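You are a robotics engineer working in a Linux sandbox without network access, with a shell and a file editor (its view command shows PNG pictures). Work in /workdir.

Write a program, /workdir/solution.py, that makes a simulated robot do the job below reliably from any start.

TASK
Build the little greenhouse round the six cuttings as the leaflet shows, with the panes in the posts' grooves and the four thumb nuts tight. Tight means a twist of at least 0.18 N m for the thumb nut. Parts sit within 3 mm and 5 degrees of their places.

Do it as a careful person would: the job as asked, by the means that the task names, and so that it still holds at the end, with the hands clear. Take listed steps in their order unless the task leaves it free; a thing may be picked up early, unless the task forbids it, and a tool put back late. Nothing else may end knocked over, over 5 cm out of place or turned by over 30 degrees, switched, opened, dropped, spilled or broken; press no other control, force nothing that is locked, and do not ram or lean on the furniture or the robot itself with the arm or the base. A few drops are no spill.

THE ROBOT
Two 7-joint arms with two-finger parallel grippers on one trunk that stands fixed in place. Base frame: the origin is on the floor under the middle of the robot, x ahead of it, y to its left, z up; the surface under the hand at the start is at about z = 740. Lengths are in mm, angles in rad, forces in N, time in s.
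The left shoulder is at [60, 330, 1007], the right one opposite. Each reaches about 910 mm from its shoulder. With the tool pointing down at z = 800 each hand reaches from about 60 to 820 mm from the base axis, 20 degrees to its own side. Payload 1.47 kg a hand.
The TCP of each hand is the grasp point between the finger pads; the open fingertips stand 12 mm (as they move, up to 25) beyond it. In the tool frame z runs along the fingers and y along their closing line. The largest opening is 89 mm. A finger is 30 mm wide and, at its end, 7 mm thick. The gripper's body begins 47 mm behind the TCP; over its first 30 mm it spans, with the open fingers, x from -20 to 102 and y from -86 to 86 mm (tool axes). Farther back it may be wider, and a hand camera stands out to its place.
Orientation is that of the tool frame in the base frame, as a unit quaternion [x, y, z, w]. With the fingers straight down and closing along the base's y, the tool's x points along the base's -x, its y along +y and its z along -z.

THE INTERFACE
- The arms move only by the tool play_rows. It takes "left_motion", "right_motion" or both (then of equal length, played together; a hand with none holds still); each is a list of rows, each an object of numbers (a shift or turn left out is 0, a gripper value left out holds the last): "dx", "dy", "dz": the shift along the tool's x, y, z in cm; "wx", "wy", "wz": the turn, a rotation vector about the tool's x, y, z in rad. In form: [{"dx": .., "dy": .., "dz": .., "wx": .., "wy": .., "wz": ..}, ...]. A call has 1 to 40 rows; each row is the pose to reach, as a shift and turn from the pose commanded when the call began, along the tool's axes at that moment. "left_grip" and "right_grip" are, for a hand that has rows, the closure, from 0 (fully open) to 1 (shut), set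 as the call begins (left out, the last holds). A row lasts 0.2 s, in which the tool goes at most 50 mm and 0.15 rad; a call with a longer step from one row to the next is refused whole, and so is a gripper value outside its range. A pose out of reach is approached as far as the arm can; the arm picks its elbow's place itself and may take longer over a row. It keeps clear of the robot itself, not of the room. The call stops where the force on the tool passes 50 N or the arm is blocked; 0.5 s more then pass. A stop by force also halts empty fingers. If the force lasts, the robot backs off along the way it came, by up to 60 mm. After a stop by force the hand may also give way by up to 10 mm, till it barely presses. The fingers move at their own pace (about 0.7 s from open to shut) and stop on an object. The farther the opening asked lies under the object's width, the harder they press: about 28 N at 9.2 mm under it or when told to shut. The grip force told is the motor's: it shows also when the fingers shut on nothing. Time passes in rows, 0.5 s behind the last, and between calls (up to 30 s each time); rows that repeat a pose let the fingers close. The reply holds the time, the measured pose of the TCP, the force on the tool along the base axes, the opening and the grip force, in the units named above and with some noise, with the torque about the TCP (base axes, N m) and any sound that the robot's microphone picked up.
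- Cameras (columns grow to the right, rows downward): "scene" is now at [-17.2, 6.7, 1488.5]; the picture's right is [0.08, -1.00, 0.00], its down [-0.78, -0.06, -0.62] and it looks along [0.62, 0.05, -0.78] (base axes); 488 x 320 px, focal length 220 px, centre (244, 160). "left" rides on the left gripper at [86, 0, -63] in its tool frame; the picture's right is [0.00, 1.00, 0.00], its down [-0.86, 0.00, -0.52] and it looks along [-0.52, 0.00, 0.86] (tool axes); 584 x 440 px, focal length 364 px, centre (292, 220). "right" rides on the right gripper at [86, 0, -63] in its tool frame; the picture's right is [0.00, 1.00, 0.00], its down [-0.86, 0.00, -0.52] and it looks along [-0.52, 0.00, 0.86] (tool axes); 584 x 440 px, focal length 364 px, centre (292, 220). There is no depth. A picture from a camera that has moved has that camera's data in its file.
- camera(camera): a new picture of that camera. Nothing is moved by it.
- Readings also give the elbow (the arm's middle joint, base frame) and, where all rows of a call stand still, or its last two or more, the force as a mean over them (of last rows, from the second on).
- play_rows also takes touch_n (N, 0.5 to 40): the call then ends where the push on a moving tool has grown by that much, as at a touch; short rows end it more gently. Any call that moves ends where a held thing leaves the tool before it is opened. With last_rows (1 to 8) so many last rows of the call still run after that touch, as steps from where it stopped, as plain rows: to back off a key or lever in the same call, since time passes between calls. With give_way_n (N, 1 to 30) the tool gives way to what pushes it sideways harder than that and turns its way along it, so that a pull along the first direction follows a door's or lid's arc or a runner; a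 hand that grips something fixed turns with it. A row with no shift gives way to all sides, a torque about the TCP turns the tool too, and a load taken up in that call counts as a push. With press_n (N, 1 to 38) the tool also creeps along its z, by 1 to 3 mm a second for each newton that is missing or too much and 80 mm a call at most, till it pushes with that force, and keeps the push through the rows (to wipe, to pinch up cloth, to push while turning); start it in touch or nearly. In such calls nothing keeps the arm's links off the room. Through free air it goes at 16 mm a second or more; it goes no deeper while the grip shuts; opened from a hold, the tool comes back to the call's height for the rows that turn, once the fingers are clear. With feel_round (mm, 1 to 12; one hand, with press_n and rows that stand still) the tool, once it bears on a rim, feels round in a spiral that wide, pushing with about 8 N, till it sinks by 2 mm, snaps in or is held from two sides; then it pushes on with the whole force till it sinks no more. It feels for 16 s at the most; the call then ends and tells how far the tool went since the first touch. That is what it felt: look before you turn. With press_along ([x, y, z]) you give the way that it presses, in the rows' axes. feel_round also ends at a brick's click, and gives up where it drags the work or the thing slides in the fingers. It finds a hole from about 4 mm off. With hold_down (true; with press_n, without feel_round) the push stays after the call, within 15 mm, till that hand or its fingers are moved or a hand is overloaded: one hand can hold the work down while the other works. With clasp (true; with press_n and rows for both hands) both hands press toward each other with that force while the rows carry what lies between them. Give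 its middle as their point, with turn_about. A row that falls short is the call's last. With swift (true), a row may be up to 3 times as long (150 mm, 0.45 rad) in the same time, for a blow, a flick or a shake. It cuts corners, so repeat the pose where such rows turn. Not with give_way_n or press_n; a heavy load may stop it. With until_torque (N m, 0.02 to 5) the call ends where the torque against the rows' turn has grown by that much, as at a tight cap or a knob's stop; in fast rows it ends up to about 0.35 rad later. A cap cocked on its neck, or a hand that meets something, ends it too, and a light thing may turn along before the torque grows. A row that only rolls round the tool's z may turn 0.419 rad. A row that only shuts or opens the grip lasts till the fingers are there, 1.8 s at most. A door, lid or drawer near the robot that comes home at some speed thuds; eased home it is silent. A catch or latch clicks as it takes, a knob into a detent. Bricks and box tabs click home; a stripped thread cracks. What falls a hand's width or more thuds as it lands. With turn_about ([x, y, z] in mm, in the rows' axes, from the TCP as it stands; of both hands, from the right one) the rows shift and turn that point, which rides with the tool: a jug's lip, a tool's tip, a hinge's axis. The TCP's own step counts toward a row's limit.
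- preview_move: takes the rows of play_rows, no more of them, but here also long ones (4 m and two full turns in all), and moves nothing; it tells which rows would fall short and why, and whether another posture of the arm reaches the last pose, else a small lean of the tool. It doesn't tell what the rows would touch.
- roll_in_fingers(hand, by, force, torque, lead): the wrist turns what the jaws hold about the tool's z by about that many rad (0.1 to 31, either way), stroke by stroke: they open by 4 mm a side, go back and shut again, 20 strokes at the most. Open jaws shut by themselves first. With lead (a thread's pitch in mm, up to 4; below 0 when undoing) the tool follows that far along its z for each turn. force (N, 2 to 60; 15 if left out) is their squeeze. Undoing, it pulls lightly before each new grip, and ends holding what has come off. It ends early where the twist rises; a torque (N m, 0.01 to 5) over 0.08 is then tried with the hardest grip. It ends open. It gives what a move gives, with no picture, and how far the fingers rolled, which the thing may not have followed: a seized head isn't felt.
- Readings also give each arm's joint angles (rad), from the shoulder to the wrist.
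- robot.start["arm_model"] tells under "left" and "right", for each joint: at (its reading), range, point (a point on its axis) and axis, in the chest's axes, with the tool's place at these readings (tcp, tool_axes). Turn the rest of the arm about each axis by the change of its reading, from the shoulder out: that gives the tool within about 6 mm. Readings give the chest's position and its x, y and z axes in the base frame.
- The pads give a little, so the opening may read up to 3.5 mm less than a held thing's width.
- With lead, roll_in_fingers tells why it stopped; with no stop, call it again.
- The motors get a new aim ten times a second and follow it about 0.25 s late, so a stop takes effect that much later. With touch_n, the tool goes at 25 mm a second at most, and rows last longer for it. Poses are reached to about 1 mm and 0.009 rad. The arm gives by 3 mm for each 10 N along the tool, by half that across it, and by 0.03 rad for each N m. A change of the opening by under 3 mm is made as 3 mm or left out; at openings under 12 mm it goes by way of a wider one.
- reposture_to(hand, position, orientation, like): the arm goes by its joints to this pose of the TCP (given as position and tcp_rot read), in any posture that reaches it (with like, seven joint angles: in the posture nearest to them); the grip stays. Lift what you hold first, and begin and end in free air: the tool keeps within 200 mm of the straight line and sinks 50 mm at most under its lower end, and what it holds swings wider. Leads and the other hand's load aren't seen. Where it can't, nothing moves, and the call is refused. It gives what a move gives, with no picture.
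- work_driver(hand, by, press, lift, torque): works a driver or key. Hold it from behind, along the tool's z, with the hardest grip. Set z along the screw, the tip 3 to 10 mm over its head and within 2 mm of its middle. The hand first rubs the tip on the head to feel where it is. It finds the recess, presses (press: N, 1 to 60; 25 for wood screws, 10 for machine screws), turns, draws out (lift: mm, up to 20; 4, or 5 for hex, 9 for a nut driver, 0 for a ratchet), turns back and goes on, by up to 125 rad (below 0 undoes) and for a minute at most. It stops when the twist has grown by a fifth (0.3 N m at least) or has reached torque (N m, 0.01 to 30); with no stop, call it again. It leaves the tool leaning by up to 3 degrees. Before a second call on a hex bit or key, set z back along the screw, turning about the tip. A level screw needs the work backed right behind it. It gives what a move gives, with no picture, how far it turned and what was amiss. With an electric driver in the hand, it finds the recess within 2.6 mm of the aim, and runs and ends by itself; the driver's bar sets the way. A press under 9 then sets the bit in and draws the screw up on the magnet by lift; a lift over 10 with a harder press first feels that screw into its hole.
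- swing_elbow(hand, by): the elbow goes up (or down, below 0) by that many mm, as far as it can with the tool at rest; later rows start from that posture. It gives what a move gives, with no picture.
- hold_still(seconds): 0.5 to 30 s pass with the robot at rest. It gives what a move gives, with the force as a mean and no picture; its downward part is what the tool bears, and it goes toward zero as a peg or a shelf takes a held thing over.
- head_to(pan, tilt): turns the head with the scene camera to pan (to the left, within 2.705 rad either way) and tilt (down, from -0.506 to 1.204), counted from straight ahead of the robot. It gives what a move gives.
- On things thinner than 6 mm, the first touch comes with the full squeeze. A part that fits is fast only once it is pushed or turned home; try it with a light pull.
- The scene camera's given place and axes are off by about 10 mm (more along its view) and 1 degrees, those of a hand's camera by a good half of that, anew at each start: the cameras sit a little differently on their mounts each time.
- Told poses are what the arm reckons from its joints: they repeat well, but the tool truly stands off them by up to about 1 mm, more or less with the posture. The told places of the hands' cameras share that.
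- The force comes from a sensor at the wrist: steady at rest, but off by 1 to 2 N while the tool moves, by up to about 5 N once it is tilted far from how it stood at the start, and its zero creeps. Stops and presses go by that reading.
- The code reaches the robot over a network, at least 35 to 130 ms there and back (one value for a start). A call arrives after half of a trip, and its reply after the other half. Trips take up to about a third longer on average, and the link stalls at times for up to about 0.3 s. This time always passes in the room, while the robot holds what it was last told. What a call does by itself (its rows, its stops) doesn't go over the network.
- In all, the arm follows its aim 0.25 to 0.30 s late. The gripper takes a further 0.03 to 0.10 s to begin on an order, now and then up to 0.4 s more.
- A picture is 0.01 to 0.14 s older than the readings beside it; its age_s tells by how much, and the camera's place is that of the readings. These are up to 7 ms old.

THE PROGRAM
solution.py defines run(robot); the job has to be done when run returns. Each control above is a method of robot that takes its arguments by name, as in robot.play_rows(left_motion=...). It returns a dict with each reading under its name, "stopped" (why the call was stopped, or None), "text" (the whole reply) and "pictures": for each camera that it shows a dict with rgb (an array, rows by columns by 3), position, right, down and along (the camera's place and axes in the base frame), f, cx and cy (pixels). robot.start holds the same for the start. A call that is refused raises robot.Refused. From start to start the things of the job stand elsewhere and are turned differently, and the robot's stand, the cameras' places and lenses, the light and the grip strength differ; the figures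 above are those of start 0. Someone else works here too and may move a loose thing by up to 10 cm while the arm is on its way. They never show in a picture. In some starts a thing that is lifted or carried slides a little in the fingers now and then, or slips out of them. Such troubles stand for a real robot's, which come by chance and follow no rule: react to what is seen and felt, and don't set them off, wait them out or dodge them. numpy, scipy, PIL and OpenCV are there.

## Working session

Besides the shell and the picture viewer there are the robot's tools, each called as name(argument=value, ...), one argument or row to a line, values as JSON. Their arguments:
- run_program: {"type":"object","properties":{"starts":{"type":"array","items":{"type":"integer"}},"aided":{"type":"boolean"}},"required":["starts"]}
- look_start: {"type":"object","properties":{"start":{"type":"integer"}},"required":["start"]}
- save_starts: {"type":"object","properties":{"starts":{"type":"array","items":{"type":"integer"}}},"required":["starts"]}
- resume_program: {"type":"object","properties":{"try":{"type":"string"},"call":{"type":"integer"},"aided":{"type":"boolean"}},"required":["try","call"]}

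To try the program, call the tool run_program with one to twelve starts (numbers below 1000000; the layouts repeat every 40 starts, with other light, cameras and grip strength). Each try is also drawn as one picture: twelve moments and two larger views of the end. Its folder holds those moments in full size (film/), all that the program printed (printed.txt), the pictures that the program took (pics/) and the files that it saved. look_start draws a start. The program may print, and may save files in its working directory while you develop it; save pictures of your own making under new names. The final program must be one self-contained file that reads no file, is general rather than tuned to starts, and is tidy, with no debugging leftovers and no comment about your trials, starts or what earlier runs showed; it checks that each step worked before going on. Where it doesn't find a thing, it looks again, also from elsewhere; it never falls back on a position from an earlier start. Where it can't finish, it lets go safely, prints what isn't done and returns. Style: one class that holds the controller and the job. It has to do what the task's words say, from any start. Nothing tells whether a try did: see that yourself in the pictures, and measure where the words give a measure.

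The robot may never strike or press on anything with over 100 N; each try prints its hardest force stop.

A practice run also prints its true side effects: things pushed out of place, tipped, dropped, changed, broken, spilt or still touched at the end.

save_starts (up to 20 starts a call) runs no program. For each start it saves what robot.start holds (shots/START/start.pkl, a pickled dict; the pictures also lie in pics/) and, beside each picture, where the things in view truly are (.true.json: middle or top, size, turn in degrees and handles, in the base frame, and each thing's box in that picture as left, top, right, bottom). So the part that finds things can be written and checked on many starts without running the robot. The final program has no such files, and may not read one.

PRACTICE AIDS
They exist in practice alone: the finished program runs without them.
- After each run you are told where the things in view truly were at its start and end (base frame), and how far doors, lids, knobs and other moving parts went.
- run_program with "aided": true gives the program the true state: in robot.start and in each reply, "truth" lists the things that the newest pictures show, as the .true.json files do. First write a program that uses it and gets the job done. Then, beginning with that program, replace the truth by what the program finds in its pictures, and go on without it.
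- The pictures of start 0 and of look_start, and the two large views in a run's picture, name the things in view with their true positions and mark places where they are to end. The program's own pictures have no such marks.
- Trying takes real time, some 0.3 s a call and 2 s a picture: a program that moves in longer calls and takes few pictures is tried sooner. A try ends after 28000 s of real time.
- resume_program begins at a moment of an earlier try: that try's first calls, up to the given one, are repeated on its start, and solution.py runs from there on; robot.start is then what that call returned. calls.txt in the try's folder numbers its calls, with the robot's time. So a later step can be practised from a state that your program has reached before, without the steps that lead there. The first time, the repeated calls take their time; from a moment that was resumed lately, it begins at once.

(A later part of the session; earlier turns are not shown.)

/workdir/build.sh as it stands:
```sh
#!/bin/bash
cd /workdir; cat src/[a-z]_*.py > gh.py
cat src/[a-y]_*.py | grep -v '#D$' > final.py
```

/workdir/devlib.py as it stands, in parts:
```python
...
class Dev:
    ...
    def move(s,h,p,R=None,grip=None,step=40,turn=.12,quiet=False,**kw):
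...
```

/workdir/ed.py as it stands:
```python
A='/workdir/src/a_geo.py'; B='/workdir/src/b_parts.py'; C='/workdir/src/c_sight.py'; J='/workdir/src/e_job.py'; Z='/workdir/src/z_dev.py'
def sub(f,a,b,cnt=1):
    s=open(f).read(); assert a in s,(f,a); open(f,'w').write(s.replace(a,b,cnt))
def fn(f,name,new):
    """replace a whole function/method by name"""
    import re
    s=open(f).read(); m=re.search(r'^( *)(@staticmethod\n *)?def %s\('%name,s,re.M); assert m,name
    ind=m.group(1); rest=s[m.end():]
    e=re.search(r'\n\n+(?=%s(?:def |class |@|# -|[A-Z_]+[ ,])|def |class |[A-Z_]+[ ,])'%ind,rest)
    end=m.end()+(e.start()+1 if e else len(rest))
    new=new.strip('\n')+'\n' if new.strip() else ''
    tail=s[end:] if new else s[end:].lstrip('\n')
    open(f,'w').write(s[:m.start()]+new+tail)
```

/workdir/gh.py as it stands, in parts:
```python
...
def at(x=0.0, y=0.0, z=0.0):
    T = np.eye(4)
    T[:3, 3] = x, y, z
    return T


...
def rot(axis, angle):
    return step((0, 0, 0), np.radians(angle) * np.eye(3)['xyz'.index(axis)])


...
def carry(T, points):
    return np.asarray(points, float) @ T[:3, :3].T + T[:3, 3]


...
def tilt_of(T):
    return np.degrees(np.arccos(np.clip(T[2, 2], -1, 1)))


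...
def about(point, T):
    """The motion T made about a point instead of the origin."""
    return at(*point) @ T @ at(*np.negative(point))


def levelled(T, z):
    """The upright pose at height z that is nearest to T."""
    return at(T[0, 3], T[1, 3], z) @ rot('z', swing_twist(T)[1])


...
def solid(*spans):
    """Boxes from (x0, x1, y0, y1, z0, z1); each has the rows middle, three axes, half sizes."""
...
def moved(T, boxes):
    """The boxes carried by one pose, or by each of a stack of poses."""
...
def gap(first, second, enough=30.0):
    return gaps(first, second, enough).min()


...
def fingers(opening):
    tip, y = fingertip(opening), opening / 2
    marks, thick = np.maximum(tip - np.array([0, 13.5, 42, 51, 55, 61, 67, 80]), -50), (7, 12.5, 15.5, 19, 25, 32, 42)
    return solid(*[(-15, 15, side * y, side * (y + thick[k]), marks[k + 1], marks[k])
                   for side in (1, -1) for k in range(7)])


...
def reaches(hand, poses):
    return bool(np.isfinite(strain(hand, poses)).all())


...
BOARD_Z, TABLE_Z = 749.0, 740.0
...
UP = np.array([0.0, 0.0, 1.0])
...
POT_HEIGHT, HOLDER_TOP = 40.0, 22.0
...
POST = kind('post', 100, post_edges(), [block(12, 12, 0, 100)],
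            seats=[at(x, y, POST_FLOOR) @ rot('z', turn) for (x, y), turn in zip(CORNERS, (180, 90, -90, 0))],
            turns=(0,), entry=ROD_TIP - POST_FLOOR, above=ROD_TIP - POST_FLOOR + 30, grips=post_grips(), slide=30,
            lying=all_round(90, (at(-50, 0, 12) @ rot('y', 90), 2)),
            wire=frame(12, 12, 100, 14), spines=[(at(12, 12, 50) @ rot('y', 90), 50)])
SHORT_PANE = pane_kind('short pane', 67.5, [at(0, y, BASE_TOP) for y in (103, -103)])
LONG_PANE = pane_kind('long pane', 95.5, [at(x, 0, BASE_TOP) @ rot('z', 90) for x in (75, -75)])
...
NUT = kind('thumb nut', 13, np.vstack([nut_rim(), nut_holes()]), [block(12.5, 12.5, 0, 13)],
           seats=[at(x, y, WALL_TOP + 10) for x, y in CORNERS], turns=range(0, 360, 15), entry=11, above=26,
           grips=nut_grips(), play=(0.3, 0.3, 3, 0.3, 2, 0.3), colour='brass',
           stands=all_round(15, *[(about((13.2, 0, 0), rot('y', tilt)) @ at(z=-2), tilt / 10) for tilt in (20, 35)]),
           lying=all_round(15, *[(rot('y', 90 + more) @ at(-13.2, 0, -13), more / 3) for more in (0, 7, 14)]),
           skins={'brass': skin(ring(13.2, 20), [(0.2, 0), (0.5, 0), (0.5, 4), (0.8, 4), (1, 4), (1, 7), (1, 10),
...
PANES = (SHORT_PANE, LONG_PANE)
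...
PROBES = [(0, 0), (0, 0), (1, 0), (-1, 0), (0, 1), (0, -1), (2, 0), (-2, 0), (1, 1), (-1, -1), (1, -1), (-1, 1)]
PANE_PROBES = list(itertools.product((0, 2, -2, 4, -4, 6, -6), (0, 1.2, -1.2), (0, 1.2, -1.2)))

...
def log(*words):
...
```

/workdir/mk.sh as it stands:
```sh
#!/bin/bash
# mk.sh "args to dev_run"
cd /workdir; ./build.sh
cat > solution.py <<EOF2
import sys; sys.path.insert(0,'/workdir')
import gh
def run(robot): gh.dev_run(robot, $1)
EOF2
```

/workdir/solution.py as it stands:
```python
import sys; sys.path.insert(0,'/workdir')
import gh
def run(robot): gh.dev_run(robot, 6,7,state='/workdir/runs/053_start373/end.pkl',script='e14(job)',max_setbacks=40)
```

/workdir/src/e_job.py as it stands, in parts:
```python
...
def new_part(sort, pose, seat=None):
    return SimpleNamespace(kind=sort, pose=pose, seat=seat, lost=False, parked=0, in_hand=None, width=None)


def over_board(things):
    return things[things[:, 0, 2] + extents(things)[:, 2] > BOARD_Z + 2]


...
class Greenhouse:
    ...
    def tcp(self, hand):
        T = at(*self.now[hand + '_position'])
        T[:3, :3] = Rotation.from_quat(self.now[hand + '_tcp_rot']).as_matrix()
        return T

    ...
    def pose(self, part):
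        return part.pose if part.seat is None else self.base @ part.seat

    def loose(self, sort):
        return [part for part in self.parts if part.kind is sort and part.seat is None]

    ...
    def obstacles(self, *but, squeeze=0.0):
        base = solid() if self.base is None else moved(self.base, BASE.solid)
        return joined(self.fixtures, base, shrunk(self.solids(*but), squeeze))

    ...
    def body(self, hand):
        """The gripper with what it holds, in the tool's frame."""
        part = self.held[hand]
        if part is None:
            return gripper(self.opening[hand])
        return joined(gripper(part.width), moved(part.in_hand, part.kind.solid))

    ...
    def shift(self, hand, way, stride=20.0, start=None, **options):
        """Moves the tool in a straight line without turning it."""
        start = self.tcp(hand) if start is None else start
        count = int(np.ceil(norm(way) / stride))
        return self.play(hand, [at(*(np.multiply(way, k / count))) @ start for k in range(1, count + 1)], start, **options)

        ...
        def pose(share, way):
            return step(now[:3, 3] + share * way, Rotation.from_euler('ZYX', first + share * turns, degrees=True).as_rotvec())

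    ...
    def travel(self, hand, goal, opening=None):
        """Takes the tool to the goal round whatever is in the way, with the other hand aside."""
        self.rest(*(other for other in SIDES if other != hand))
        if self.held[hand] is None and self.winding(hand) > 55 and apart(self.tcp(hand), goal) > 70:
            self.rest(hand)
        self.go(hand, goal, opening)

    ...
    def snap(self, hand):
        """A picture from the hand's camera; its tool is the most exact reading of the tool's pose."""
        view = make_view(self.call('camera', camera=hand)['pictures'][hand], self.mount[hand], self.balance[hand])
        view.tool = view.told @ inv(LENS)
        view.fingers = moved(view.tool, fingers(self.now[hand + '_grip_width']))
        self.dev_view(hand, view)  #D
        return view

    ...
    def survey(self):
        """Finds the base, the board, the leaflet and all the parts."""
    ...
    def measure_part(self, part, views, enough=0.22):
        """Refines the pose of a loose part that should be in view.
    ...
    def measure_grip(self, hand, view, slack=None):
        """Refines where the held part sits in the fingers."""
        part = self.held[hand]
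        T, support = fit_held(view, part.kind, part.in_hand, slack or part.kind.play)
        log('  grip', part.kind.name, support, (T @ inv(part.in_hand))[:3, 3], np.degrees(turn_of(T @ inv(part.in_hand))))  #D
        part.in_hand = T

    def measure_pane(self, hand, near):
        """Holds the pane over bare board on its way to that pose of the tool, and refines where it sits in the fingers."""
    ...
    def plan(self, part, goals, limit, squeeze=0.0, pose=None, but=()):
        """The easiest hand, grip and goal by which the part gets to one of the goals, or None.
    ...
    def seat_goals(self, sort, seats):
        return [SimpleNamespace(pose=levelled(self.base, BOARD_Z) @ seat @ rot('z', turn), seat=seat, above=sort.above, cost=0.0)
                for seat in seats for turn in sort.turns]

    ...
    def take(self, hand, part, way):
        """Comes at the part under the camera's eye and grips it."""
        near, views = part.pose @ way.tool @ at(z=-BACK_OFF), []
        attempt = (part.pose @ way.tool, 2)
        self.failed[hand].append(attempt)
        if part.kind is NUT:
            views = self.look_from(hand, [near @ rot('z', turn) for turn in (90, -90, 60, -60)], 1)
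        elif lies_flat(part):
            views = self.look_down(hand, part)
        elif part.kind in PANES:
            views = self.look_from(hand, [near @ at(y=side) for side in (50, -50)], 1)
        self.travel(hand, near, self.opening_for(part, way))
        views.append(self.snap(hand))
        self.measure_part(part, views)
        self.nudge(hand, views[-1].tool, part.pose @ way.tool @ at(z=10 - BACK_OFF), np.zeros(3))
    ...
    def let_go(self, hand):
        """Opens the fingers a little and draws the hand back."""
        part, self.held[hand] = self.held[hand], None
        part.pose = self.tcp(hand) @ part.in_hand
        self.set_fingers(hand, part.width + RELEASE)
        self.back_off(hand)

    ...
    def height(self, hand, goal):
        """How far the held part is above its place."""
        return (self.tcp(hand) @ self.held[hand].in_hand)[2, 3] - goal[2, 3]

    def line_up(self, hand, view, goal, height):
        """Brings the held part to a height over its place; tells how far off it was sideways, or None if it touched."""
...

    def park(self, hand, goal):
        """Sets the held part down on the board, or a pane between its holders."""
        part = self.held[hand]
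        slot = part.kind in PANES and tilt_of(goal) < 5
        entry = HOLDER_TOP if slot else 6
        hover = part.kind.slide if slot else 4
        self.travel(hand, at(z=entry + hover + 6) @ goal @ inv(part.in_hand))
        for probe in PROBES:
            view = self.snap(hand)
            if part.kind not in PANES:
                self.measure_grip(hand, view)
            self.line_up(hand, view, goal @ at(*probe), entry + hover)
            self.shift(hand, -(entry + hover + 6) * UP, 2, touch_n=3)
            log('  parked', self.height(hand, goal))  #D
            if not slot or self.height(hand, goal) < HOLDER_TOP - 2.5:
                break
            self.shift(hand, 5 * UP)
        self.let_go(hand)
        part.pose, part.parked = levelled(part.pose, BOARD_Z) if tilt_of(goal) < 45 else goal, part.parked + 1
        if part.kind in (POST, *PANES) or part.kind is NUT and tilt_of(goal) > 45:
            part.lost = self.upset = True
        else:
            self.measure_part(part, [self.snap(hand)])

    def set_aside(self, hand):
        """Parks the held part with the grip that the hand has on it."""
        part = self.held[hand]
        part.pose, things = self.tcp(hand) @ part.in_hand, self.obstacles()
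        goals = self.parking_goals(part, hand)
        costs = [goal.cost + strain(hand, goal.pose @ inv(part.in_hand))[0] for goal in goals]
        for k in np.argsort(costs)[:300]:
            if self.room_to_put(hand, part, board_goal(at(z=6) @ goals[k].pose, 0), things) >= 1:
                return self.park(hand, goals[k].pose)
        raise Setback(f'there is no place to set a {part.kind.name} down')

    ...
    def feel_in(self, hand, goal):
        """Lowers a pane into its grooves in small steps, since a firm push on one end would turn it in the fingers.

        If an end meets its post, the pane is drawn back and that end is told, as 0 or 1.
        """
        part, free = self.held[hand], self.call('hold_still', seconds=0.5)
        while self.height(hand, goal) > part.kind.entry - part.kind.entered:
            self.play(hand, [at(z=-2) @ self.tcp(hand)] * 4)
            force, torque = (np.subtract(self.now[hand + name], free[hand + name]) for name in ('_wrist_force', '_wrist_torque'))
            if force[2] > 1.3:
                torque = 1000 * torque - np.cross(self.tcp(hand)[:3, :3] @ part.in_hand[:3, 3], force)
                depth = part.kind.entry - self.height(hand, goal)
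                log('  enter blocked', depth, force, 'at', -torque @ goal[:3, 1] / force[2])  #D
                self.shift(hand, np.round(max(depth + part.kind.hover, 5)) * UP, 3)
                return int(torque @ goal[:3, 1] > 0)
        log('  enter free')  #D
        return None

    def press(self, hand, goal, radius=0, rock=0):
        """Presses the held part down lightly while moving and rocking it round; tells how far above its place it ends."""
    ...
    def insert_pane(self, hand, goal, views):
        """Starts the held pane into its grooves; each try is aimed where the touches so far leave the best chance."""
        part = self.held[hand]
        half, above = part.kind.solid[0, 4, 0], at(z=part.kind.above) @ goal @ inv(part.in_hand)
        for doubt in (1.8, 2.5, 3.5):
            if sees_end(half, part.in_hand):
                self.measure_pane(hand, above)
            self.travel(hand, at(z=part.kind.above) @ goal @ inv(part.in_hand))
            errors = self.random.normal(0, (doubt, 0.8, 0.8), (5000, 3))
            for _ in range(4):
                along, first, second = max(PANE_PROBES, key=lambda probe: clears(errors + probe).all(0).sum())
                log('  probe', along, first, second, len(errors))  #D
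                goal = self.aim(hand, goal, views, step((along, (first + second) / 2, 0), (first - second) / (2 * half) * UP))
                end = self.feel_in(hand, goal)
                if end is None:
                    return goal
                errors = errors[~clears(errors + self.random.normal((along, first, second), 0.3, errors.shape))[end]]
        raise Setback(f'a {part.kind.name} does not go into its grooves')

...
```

```bash
cd /workdir; grep -B4 -A3 "no clear way" runs/053_start373/log.txt | grep -v "  off\|  base" | cut -c1-220; echo; grep -E "SETBACK|TRUE|SLIP|add .*(pane|cutting)|drag|move .*pane|parked" runs/053_start381/log.txt | tail -52 | cut -c1-140; echo; grep -B3 -A8 "nut is not where" runs/053_start399/log.txt | cut -c1-150
```

```text
439 781s  enter blocked -4.85 [-0.5 -1.3 1.4] at 187.80
442 785s  grip short pane 0.44 [-0. -0.01 -0.] [-0.01 0. 0.03]
442 785s  end -40 40 0 0 0.94912595 [-1.23 -0. 0.7] 3.40
442 785s  short [638.1 115.24 998.66] [0.2 -0. -0.98] [0.98 -0. 0.2] [-5.1 88.01 -39.94] [-40.95 -40.16 -6.86] [-0.34 3.02 0.18] [40.68 51.62 13.01 39.48 -21.6 80.27 50.19] clock: 785.1 left_position: [332.7, 501.3, 1081
442 785s SETBACK the right hand did not arrive (no clear way)
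442 785s  route low 29 harm 114 [155 157 126 136 156 166 119 66 56 57]
446 799s  parked 26.63

671 1397s  parked 25.49
675 1403s  parked 25.59
679 1412s  parked -0.57
686 1426s TRUE [([650.0, -284.0, 796.0], 90.0, 0)]
711 1482s  add short pane True [27.51 -298.98 -0.3] 0.00 err [0.9 -0.7 0.] yaw -0 tilt 0/0
711 1482s move short pane right seat lean -10 2.95 0.08 [27.51 -298.98 -0.3] 0.00 [-0.32 103. 21.7]
746 1546s move long pane right seat lean 0 1.76 0.73 [118.08 -298.91 1.47] 0.21 [-75. -0.06 22.93]
761 1571s SLIP long pane [652.59 -244.93 804.79] since 4.90 from [740.78 -285.42 748.37]
761 1571s SETBACK a long pane slipped out
768 1585s TRUE [([684.0, -265.0, 776.0], -90.0, 90)]
793 1642s  add long pane True [108.65 -279.99 26.48] 90.06 err [1. -0.4 -0.5] yaw -0 tilt 90/90
793 1642s move long pane right park 0 lean -30 20.22 13.00 [108.65 -279.99 26.48] 90.06 [28.34 -299.52 -0.05]
811 1683s  parked 24.07
815 1689s  parked 23.99
819 1695s  parked 23.68
823 1702s  parked 23.58
827 1708s  parked 23.38
831 1715s  parked 23.58
835 1722s  parked 23.58
839 1731s  parked -2.62
846 1745s TRUE [([650.0, -287.0, 796.0], -90.0, 0)]
869 1794s  add long pane True [27.49 -301.82 -0.04] 0.00 err [0.9 -0.7 0.] yaw -0 tilt 0/0
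869 1794s move long pane right seat lean -5 1.77 0.73 [27.49 -301.82 -0.04] 0.00 [-75. -0.2 21.96]
908 1868s move long pane right seat lean 20 12.56 9.33 [163.2 -299.16 2.] 0.33 [75. 0.04 23.04]
1023 2028s SETBACK a long pane does not go into its grooves
1027 2038s  parked 40.79
1031 2042s  parked 40.83
1035 2046s  parked 40.63
1039 2050s  parked 41.03
1043 2054s  parked 40.83
1047 2059s  parked 41.03
1051 2063s  parked 40.43
1055 2067s  parked 41.43
1059 2071s  parked 40.83
1063 2075s  parked 41.03
1067 2079s  parked 40.93
1071 2083s  parked 41.09
1079 2098s TRUE [([717.0, -297.0, 776.0], -98.0, 90)]
1104 2156s  add long pane True [140.59 -317.63 26.69] 89.86 err [0.7 -0.1 -0.6] yaw 0 tilt 90/90
1104 2156s move long pane right park 0 lean -30 20.22 13.00 [140.59 -317.63 26.69] 89.86 [28.09 -299.31 0.4]
1122 2198s  parked 23.64
1126 2204s  parked 24.22
1130 2211s  parked 24.15
1134 2217s  parked 24.15
1138 2226s  parked -2.28
1145 2240s TRUE [([651.0, -285.0, 796.0], -90.0, 1)]
1168 2289s  add long pane True [26.84 -299.19 0.28] 0.00 err [-0.5 0. 0.] yaw -0 tilt 0/1
1168 2289s move long pane right seat lean 20 11.19 8.33 [26.84 -299.19 0.28] 0.00 [75. 0.19 22.28]
1280 2645s SLIP thumb nut [652.66 299.65 764.61] since 4.00 from [487.94 268.15 749.89]
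1280 2645s SETBACK a thumb nut slipped out
1286 2654s TRUE []
1360 3100s  parked -0.06

82 153s  measure thumb nut 0.86 0.87 False [-0.18 -0.35 0.22] err far
85 158s  way up 0.23 10.03 -14.93
85 158s  measure thumb nut 0.59 0.04 False [0.01 -0.01 0.04] err far
85 158s SETBACK a thumb nut is not where it was
91 168s  base 0.76 [0.7 0.24 0.] [715.92 -85.68 748.05] -0.13
91 168s TRUE []
101 190s  unwind right [-63.03 -34.32 22.17 126.51 12.2 85.77 -45.38]
104 198s  standing thumb nut 0.89 True
104 198s  add thumb nut True [-152.42 -51.46 0.58] 0.01 err far
104 198s move thumb nut right park 0 lean 0 2.83 1.00 [-152.42 -51.46 0.58] 0.01 [-164.45 -197.26 0.95]
109 213s  way up 0.72 13.09 -8.96
109 213s  measure thumb nut 0.88 0.88 False [-0.32 0.1 0.15] err far
```

```bash
cd /workdir; awk '$1>=908 && $1<=1030' runs/053_start381/log.txt | grep -E "move|probe|enter|  end|grip|SETBACK|shut|parked" | cut -c1-110; ls runs/053_start381 | grep -E "o9[0-9][0-9]|o10[0-2]" | tr '\n' ' '
```

```text
908 1868s move long pane right seat lean 20 12.56 9.33 [163.2 -299.16 2.] 0.33 [75. 0.04 23.04]
918 1882s  shut 3.50 [-0.47 0.22 -0.47] [-4.5, -1.1, 1.9]
920 1890s  probe 0 0 0 5000
927 1899s  enter blocked -7.79 [0. 1.9 2.4] at -101.53
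928 1901s  probe 2 0 0 1969
934 1909s  enter blocked -6.49 [0.1 2. 3.2] at -106.78
935 1911s  probe 0 0 1.20 1012
942 1919s  enter blocked -6.32 [0.3 0.2 1.4] at -116.15
943 1920s  probe 0 0 -1.20 702
950 1930s  enter blocked -5.99 [0.1 1.3 1.9] at -106.47
952 1933s  probe 0 0 0 5000
958 1941s  enter blocked -5.75 [0.2 1. 1.5] at -88.86
959 1942s  probe 2 0 0 2231
967 1952s  enter blocked -4.52 [0.3 0.9 2.1] at -103.58
968 1954s  probe 4 0 0 1237
977 1968s  enter blocked -3.62 [-0.1 1.9 3.3] at -92.34
978 1969s  probe 0 0 1.20 805
985 1978s  enter blocked -4.29 [-0.2 1.2 2.6] at -88.19
987 1981s  probe 0 0 0 5000
994 1990s  enter blocked -4.49 [-0.1 0.8 2.1] at -99.21
995 1991s  probe 4 0 0 2501
1003 2002s  enter blocked -2.53 [0.4 1.3 2.4] at -97.74
1004 2003s  probe 6 0 0 1145
1013 2015s  enter blocked -1.92 [0. 0.7 1.6] at -72.98
1014 2017s  probe 0 0 -1.20 770
1022 2027s  enter blocked -3.03 [0. 1.5 3.2] at -79.17
1023 2028s SETBACK a long pane does not go into its grooves
1027 2038s  parked 40.79
o1005_hover.jpg o1007_hover.jpg o1015_hover.jpg o1017_hover.jpg o1025_hover.jpg o1029_hover.jpg o908_done.jpg o914_measure.jpg o917_measure.jpg o921_hover.jpg o923_hover.jpg o929_hover.jpg o931_hover.jpg o936_hover.jpg o938_hover.jpg o944_hover.jpg o946_hover.jpg o953_hover.jpg o955_hover.jpg o960_hover.jpg o962_hover.jpg o969_hover.jpg o971_hover.jpg o979_hover.jpg o981_hover.jpg o988_hover.jpg o990_hover.jpg o996_hover.jpg o998_hover.jpg 
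```

```bash
cd /workdir; cat > p7.py <<'EOF'
from ed import *
sub(J,"parked=0, in_hand=None, width=None)","parked=0, in_hand=None, as_taken=None, width=None)")
sub(J,"""        if part.kind is NUT:
            self.measure_grip(hand, view, (2,""","""        part.as_taken = part.in_hand
        if part.kind is NUT:
            self.measure_grip(hand, view, (2,""")
sub(J,'''    def set_aside(self, hand):
        """Parks the held part with the grip that the hand has on it."""
        part = self.held[hand]
''','''    def square_up(self, hand):
        """Presses the held pane's lower edge on a free stretch of the board, which turns it straight in the fingers."""
        part, things, (low, high) = self.held[hand], over_board(self.obstacles()), self.board
        here, half = levelled(self.tcp(hand) @ part.in_hand, BOARD_Z), part.kind.solid[0, 4, 0]
        moves = itertools.product(*[range(-405, 406, 15)] * 2, range(-90, 91, 30))
        for x, y, turn in sorted(moves, key=lambda move: np.hypot(*move[:2]) + abs(move[2])):
            goal = at(x, y) @ here @ rot('z', turn)
            ends, T = carry(goal, [(half, 0, 0), (-half, 0, 0)])[:, :2], goal @ inv(part.as_taken)
            if ((ends > low + (60, 15)).all() and (ends < high - 15).all()
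                    and gap(moved([T, at(z=40) @ T], self.body(hand)), things) > 12 and reaches(hand, [T, at(z=40) @ T])):
                part.in_hand = part.as_taken
                self.travel(hand, at(z=40) @ T)
                self.shift(hand, -48 * UP, 2.5, touch_n=14)
                slid = self.press(hand, goal)
                log('  squared', x, y, turn, slid)  #D
                part.in_hand = part.in_hand @ at(z=-max(slid, 0))
                self.shift(hand, 30 * UP, 5)
                return

    def set_aside(self, hand):
        """Parks the held part with the grip that the hand has on it."""
        part = self.held[hand]
        if part.kind in PANES:
            self.square_up(hand)
''')
sub(J,"""        If an end meets its post, the pane is drawn back and that end is told, as 0 or 1.
""","""        If an end meets its post, the pane is drawn back; told are that end, as 0 or 1, and the depth reached.
""")
sub(J,"                return int(torque @ goal[:3, 1] > 0)\n","                return int(torque @ goal[:3, 1] > 0), depth\n")
sub(J,"        log('  enter free')  #D\n        return None\n","        log('  enter free')  #D\n        return None, part.kind.entered\n")
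sub(J,"""        for doubt in (1.8, 2.5, 3.5):
            if sees_end""","""        for again, doubt in enumerate((1.8, 2, 2.5, 3.5)):
            if again:
                self.square_up(hand)
            if sees_end""")
sub(J,"""                end = self.feel_in(hand, goal)
                if end is None:
                    return goal
""","""                end, depth = self.feel_in(hand, goal)
                if end is None:
                    return goal
                if depth < -3:
                    break
""")
fn(J,'park','''
    def park(self, hand, goal):
        """Sets the held part down on the board, or a pane between its holders."""
        part = self.held[hand]
        slot = part.kind in PANES and tilt_of(goal) < 5
        hover = HOLDER_TOP + part.kind.slide if slot else 10
        self.travel(hand, at(z=hover + 6) @ goal @ inv(part.in_hand))
        for aside, turn in SLOT_PROBES:
            view = self.snap(hand)
            if part.kind not in PANES:
                self.measure_grip(hand, view)
            self.line_up(hand, view, goal @ at(y=aside) @ rot('z', turn), hover)
            self.shift(hand, -(hover + 6) * UP, 2, touch_n=3)
            if slot and self.height(hand, goal) > HOLDER_TOP - 2.5 and self.press(hand, goal, 2) < HOLDER_TOP + part.kind.slide:
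                self.shift(hand, -(self.height(hand, goal) + 4) * UP, 2, touch_n=4)
            log('  parked', self.height(hand, goal))  #D
            if not slot or self.height(hand, goal) < HOLDER_TOP - 2.5:
                break
            self.shift(hand, 5 * UP)
        self.let_go(hand)
        part.pose, part.parked = levelled(part.pose, BOARD_Z) if tilt_of(goal) < 45 else goal, part.parked + 1
        if part.kind in (POST, *PANES) or part.kind is NUT and tilt_of(goal) > 45:
            part.lost = self.upset = True
        else:
            self.measure_part(part, [self.snap(hand)])
''')
sub(J," and self.press(hand, goal, 2) < HOLDER_TOP + part.kind.slide:\n",":\n                self.press(hand, goal, 2)\n")
sub(B,"PANE_PROBES = ","SLOT_PROBES = [(aside, turn) for turn in (0, 1, -1) for aside in (0, 1, -1, 2, -2)]\nPANE_PROBES = ")
EOF
python3 p7.py; cat >> exp.py <<'EOF'

def e15(job):
    job.survey()
    for kind,offset in ((LONG_PANE,1),(SHORT_PANE,0)):
        part=min(job.loose(kind),key=lambda p:p.pose[0,3]); home=levelled(part.pose,BOARD_Z)
        m=job.plan(part,job.seat_goals(kind,kind.seats[:1]),50); h=m.hand
        job.take(h,part,m.way); above=at(z=150)@home@inv(part.in_hand)
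        for turn in (6,-6):
            keep=part.as_taken
            part.as_taken=about(np.zeros(3),rot('y',turn))@keep
            job.square_up(h)
            part.as_taken=part.in_hand=keep
            log('TRY turned',turn); job.measure_pane(h,above)
            job.square_up(h)
            log('TRY squared'); job.measure_pane(h,above)
        real=job.let_go
        class Done(Exception): pass
        def fake(hand): raise Done()
        job.let_go=fake
        for err in (at(y=1.5),at(y=-2)@rot('z',0.7),at(y=0.7)@rot('z',-1)):
            try: job.park(h,home@err@(np.eye(4) if (inv(home)@job.tcp(h)@part.in_hand)[0,0]>-2 else np.eye(4)))
            except Done: log('TRY parked done')
        del job.let_go
        job.let_go(h); part.pose=home
EOF
./mk.sh "9,9,script='e15(job)',max_setbacks=40"
```

```text
(no output)
```

run_program(
  starts=[411],
  aided=true,
)

```text
start 411: the program ran to its end; ended at 373 s after 187 calls; force stops 0; side effects: none; picture: runs/056_start411/film.png
truly, at the start (base frame, mm): cocoon cutting middle [475.0, 132.0, 791.0], turned -165.0 degrees; cocoon cutting middle [450.0, -213.0, 791.0], turned 174.0 degrees; cocoon cutting middle [455.0, -325.0, 791.0], turned 90.0 degrees; cocoon cutting middle [426.0, -84.0, 791.0], turned -178.0 degrees; cocoon cutting middle [557.0, -196.0, 791.0], turned 172.0 degrees; cocoon cutting middle [579.0, -341.0, 791.0], turned 2.0 degrees; corner post middle [480.0, 470.0, 799.0], turned 0.0 degrees; corner post middle [480.0, 408.0, 799.0], turned -180.0 degrees; corner post middle [480.0, 346.0, 799.0], turned -90.0 degrees; corner post middle [480.0, 284.0, 799.0], turned 90.0 degrees; long pane middle [735.0, -235.0, 796.0], turned -90.0 degrees;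 long pane middle [690.0, -235.0, 796.0], turned -90.0 degrees; short pane middle [645.0, -235.0, 796.0], turned -90.0 degrees; short pane middle [600.0, -235.0, 796.0], turned -90.0 degrees; greenhouse roof middle [645.0, 365.0, 765.0], turned -90.0 degrees; thumb nut middle [459.0, 217.0, 755.0], turned -172.0 degrees
truly, at the end (base frame, mm): cocoon cutting middle [475.0, 132.0, 791.0], turned -165.0 degrees; cocoon cutting middle [450.0, -213.0, 791.0], turned 174.0 degrees; cocoon cutting middle [455.0, -325.0, 791.0], turned 90.0 degrees; cocoon cutting middle [426.0, -84.0, 791.0], turned -178.0 degrees; cocoon cutting middle [557.0, -196.0, 791.0], turned 172.0 degrees; cocoon cutting middle [579.0, -341.0, 791.0], turned 2.0 degrees; corner post middle [480.0, 470.0, 799.0], turned 0.0 degrees; corner post middle [480.0, 408.0, 799.0], turned -180.0 degrees; corner post middle [480.0, 346.0, 799.0], turned -90.0 degrees; corner post middle [480.0, 284.0, 799.0], turned 90.0 degrees; long pane middle [735.0, -235.0, 796.0], turned -90.0 degrees; long pane middle [690.0, -234.0, 796.0], turned -90.0 degrees; short pane middle [645.0, -235.0, 796.0], turned -90.0 degrees; short pane middle [600.0, -235.0, 796.0], turned -90.0 degrees; greenhouse roof middle [645.0, 365.0, 765.0], turned -90.0 degrees; thumb nut middle [459.0, 217.0, 755.0], turned -172.0 degrees
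ok
calls 187
```

```bash
cd /workdir; grep -E "TRY|squared|  end|parked|press|SLIP|Error|Setback|shut" runs/056_*/log.txt | cut -c1-130
```

```text
85 162s  shut 2.90 [0.98 -0.66 -0.78] [0.3, -0.2, 0.3]
89 174s  press 0 0 0.00 [-0.7 1.9 0.5] [0.4, -1.0, 2.5]
89 174s  squared 75 -30 0 0.00
90 176s TRY turned 6
92 178s  end 60 -20 -50 0 0.0 [-0. -0. 0.] -0.00
95 186s  press 0 0 -1.92 [-1.1 -0.9 0.] [0.6, 1.2, 2.9]
95 186s  squared 15 -15 0 -1.92
96 188s TRY squared
98 190s  end 60 -20 -50 0 0.0 [0. -0. 0.] -0.00
101 199s  press 0 0 -2.04 [-1. -2. -0.3] [0.8, 0.9, 2.8]
101 199s  squared 45 -15 -30 -2.04
102 200s TRY turned -6
104 204s  end 60 -20 -50 0 0.0 [0. 0. 0.] -0.00
107 212s  press 0 0 -1.96 [-1. 1.4 0.9] [0.4, -0.8, 2.2]
107 212s  squared 15 -15 0 -1.96
108 214s TRY squared
110 215s  end 60 -20 -50 0 0.0 [0. -0. 0.] -0.00
115 228s  press 2 0 6.20 [-0.4 -0.3 -18.] [2.2, 0.3, 0.4]
116 230s  parked -1.91
116 230s TRY parked done
121 243s  press 2 0 13.62 [-0.9 -0.3 -9.] [-1.5, -0.1, 0.1]
122 245s  parked -1.79
122 245s TRY parked done
127 257s  press 2 0 16.69 [0. 0.2 -7.4] [0.2, 0.2, -0.3]
128 260s  parked -2.22
128 260s TRY parked done
140 277s  shut 2.90 [-0.83 -0.27 -0.76] [0.2, 0.1, -0.1]
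144 290s  press 0 0 -0.09 [-0.6 0. 0.] [0.3, 0.2, 2.3]
144 290s  squared -90 0 0 -0.09
145 292s TRY turned 6
147 293s  end -80 -20 -100 0 0.90971315 [-0. -0. 0.] -0.40
150 300s  press 0 0 -1.02 [-1.8 0.1 -0.1] [0.8, 0.3, 2.6]
150 300s  squared -15 0 0 -1.02
151 302s TRY squared
153 303s  end -80 -20 -100 0 0.9274761 [0.41 0. -0.58] -0.80
156 311s  press 0 0 -0.67 [-2. 1. 0.2] [0.8, -0.9, 2.5]
156 311s  squared -15 0 0 -0.67
157 313s TRY turned -6
159 314s  end -80 -20 -100 0 0.9365027 [1.07 0. 0.32] -5.60
162 322s  press 0 0 -0.56 [-1.1 0. 0.] [0.7, -0.1, 2.4]
162 322s  squared -15 0 0 -0.56
163 324s TRY squared
165 325s  end -80 -20 -100 0 0.9356792 [1.07 0. 0.32] -5.40
169 335s  parked -1.82
169 335s TRY parked done
174 347s  press 2 0 24.17 [0.3 -0.3 0.] [1.2, -0.5, 2.6]
175 348s  parked 24.18
180 359s  press 2 0 18.96 [-0.7 -0.7 -4.9] [-0.9, -1.7, 0.0]
181 361s  parked 2.18
181 361s TRY parked done
185 371s  parked -1.87
185 371s TRY parked done
```

```bash
cd /workdir; ls; cat build.sh; cat mk.sh; wc -l src/*.py
```

```text
__pycache__
build.sh
col.py
devlib.py
diag.py
e1.py
ed.py
exp.py
final.py
gh.py
lay.py
m.py
m1.py
m2.py
m3.py
m4.py
meas.py
mk.sh
mkr.sh
mont.py
o1.txt
o2.txt
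off.py
p1.py
p2.py
p3.py
p4.py
p5.py
p6.py
p7.py
pics
runs
shots
sim.py
sim_a.txt
sim_b.txt
sims.sh
solution.py
src
start0
stress.py
summ.py
t.py
t1.py
t10.py
t11.py
t12.py
t13.py
t14.py
t15.py
t16.py
t17.py
t18.py
t2.py
t20.py
t21.py
t22.py
t23.py
t24.py
t25.py
t26.py
t27.py
t28.py
t29.py
t3.py
t30.py
t31.py
t32.py
t33.py
t4.py
t5.py
t6.py
t7.py
t8.py
t9.py
v
x.pkl
z.py
#!/bin/bash
cd /workdir; cat src/[a-z]_*.py > gh.py
cat src/[a-y]_*.py | grep -v '#D$' > final.py
#!/bin/bash
# mk.sh "args to dev_run"
cd /workdir; ./build.sh
cat > solution.py <<EOF2
import sys; sys.path.insert(0,'/workdir')
import gh
def run(robot): gh.dev_run(robot, $1)
EOF2
   256 src/a_geo.py
   364 src/b_parts.py
   515 src/c_sight.py
  1325 src/e_job.py
   182 src/z_dev.py
  2642 total
```

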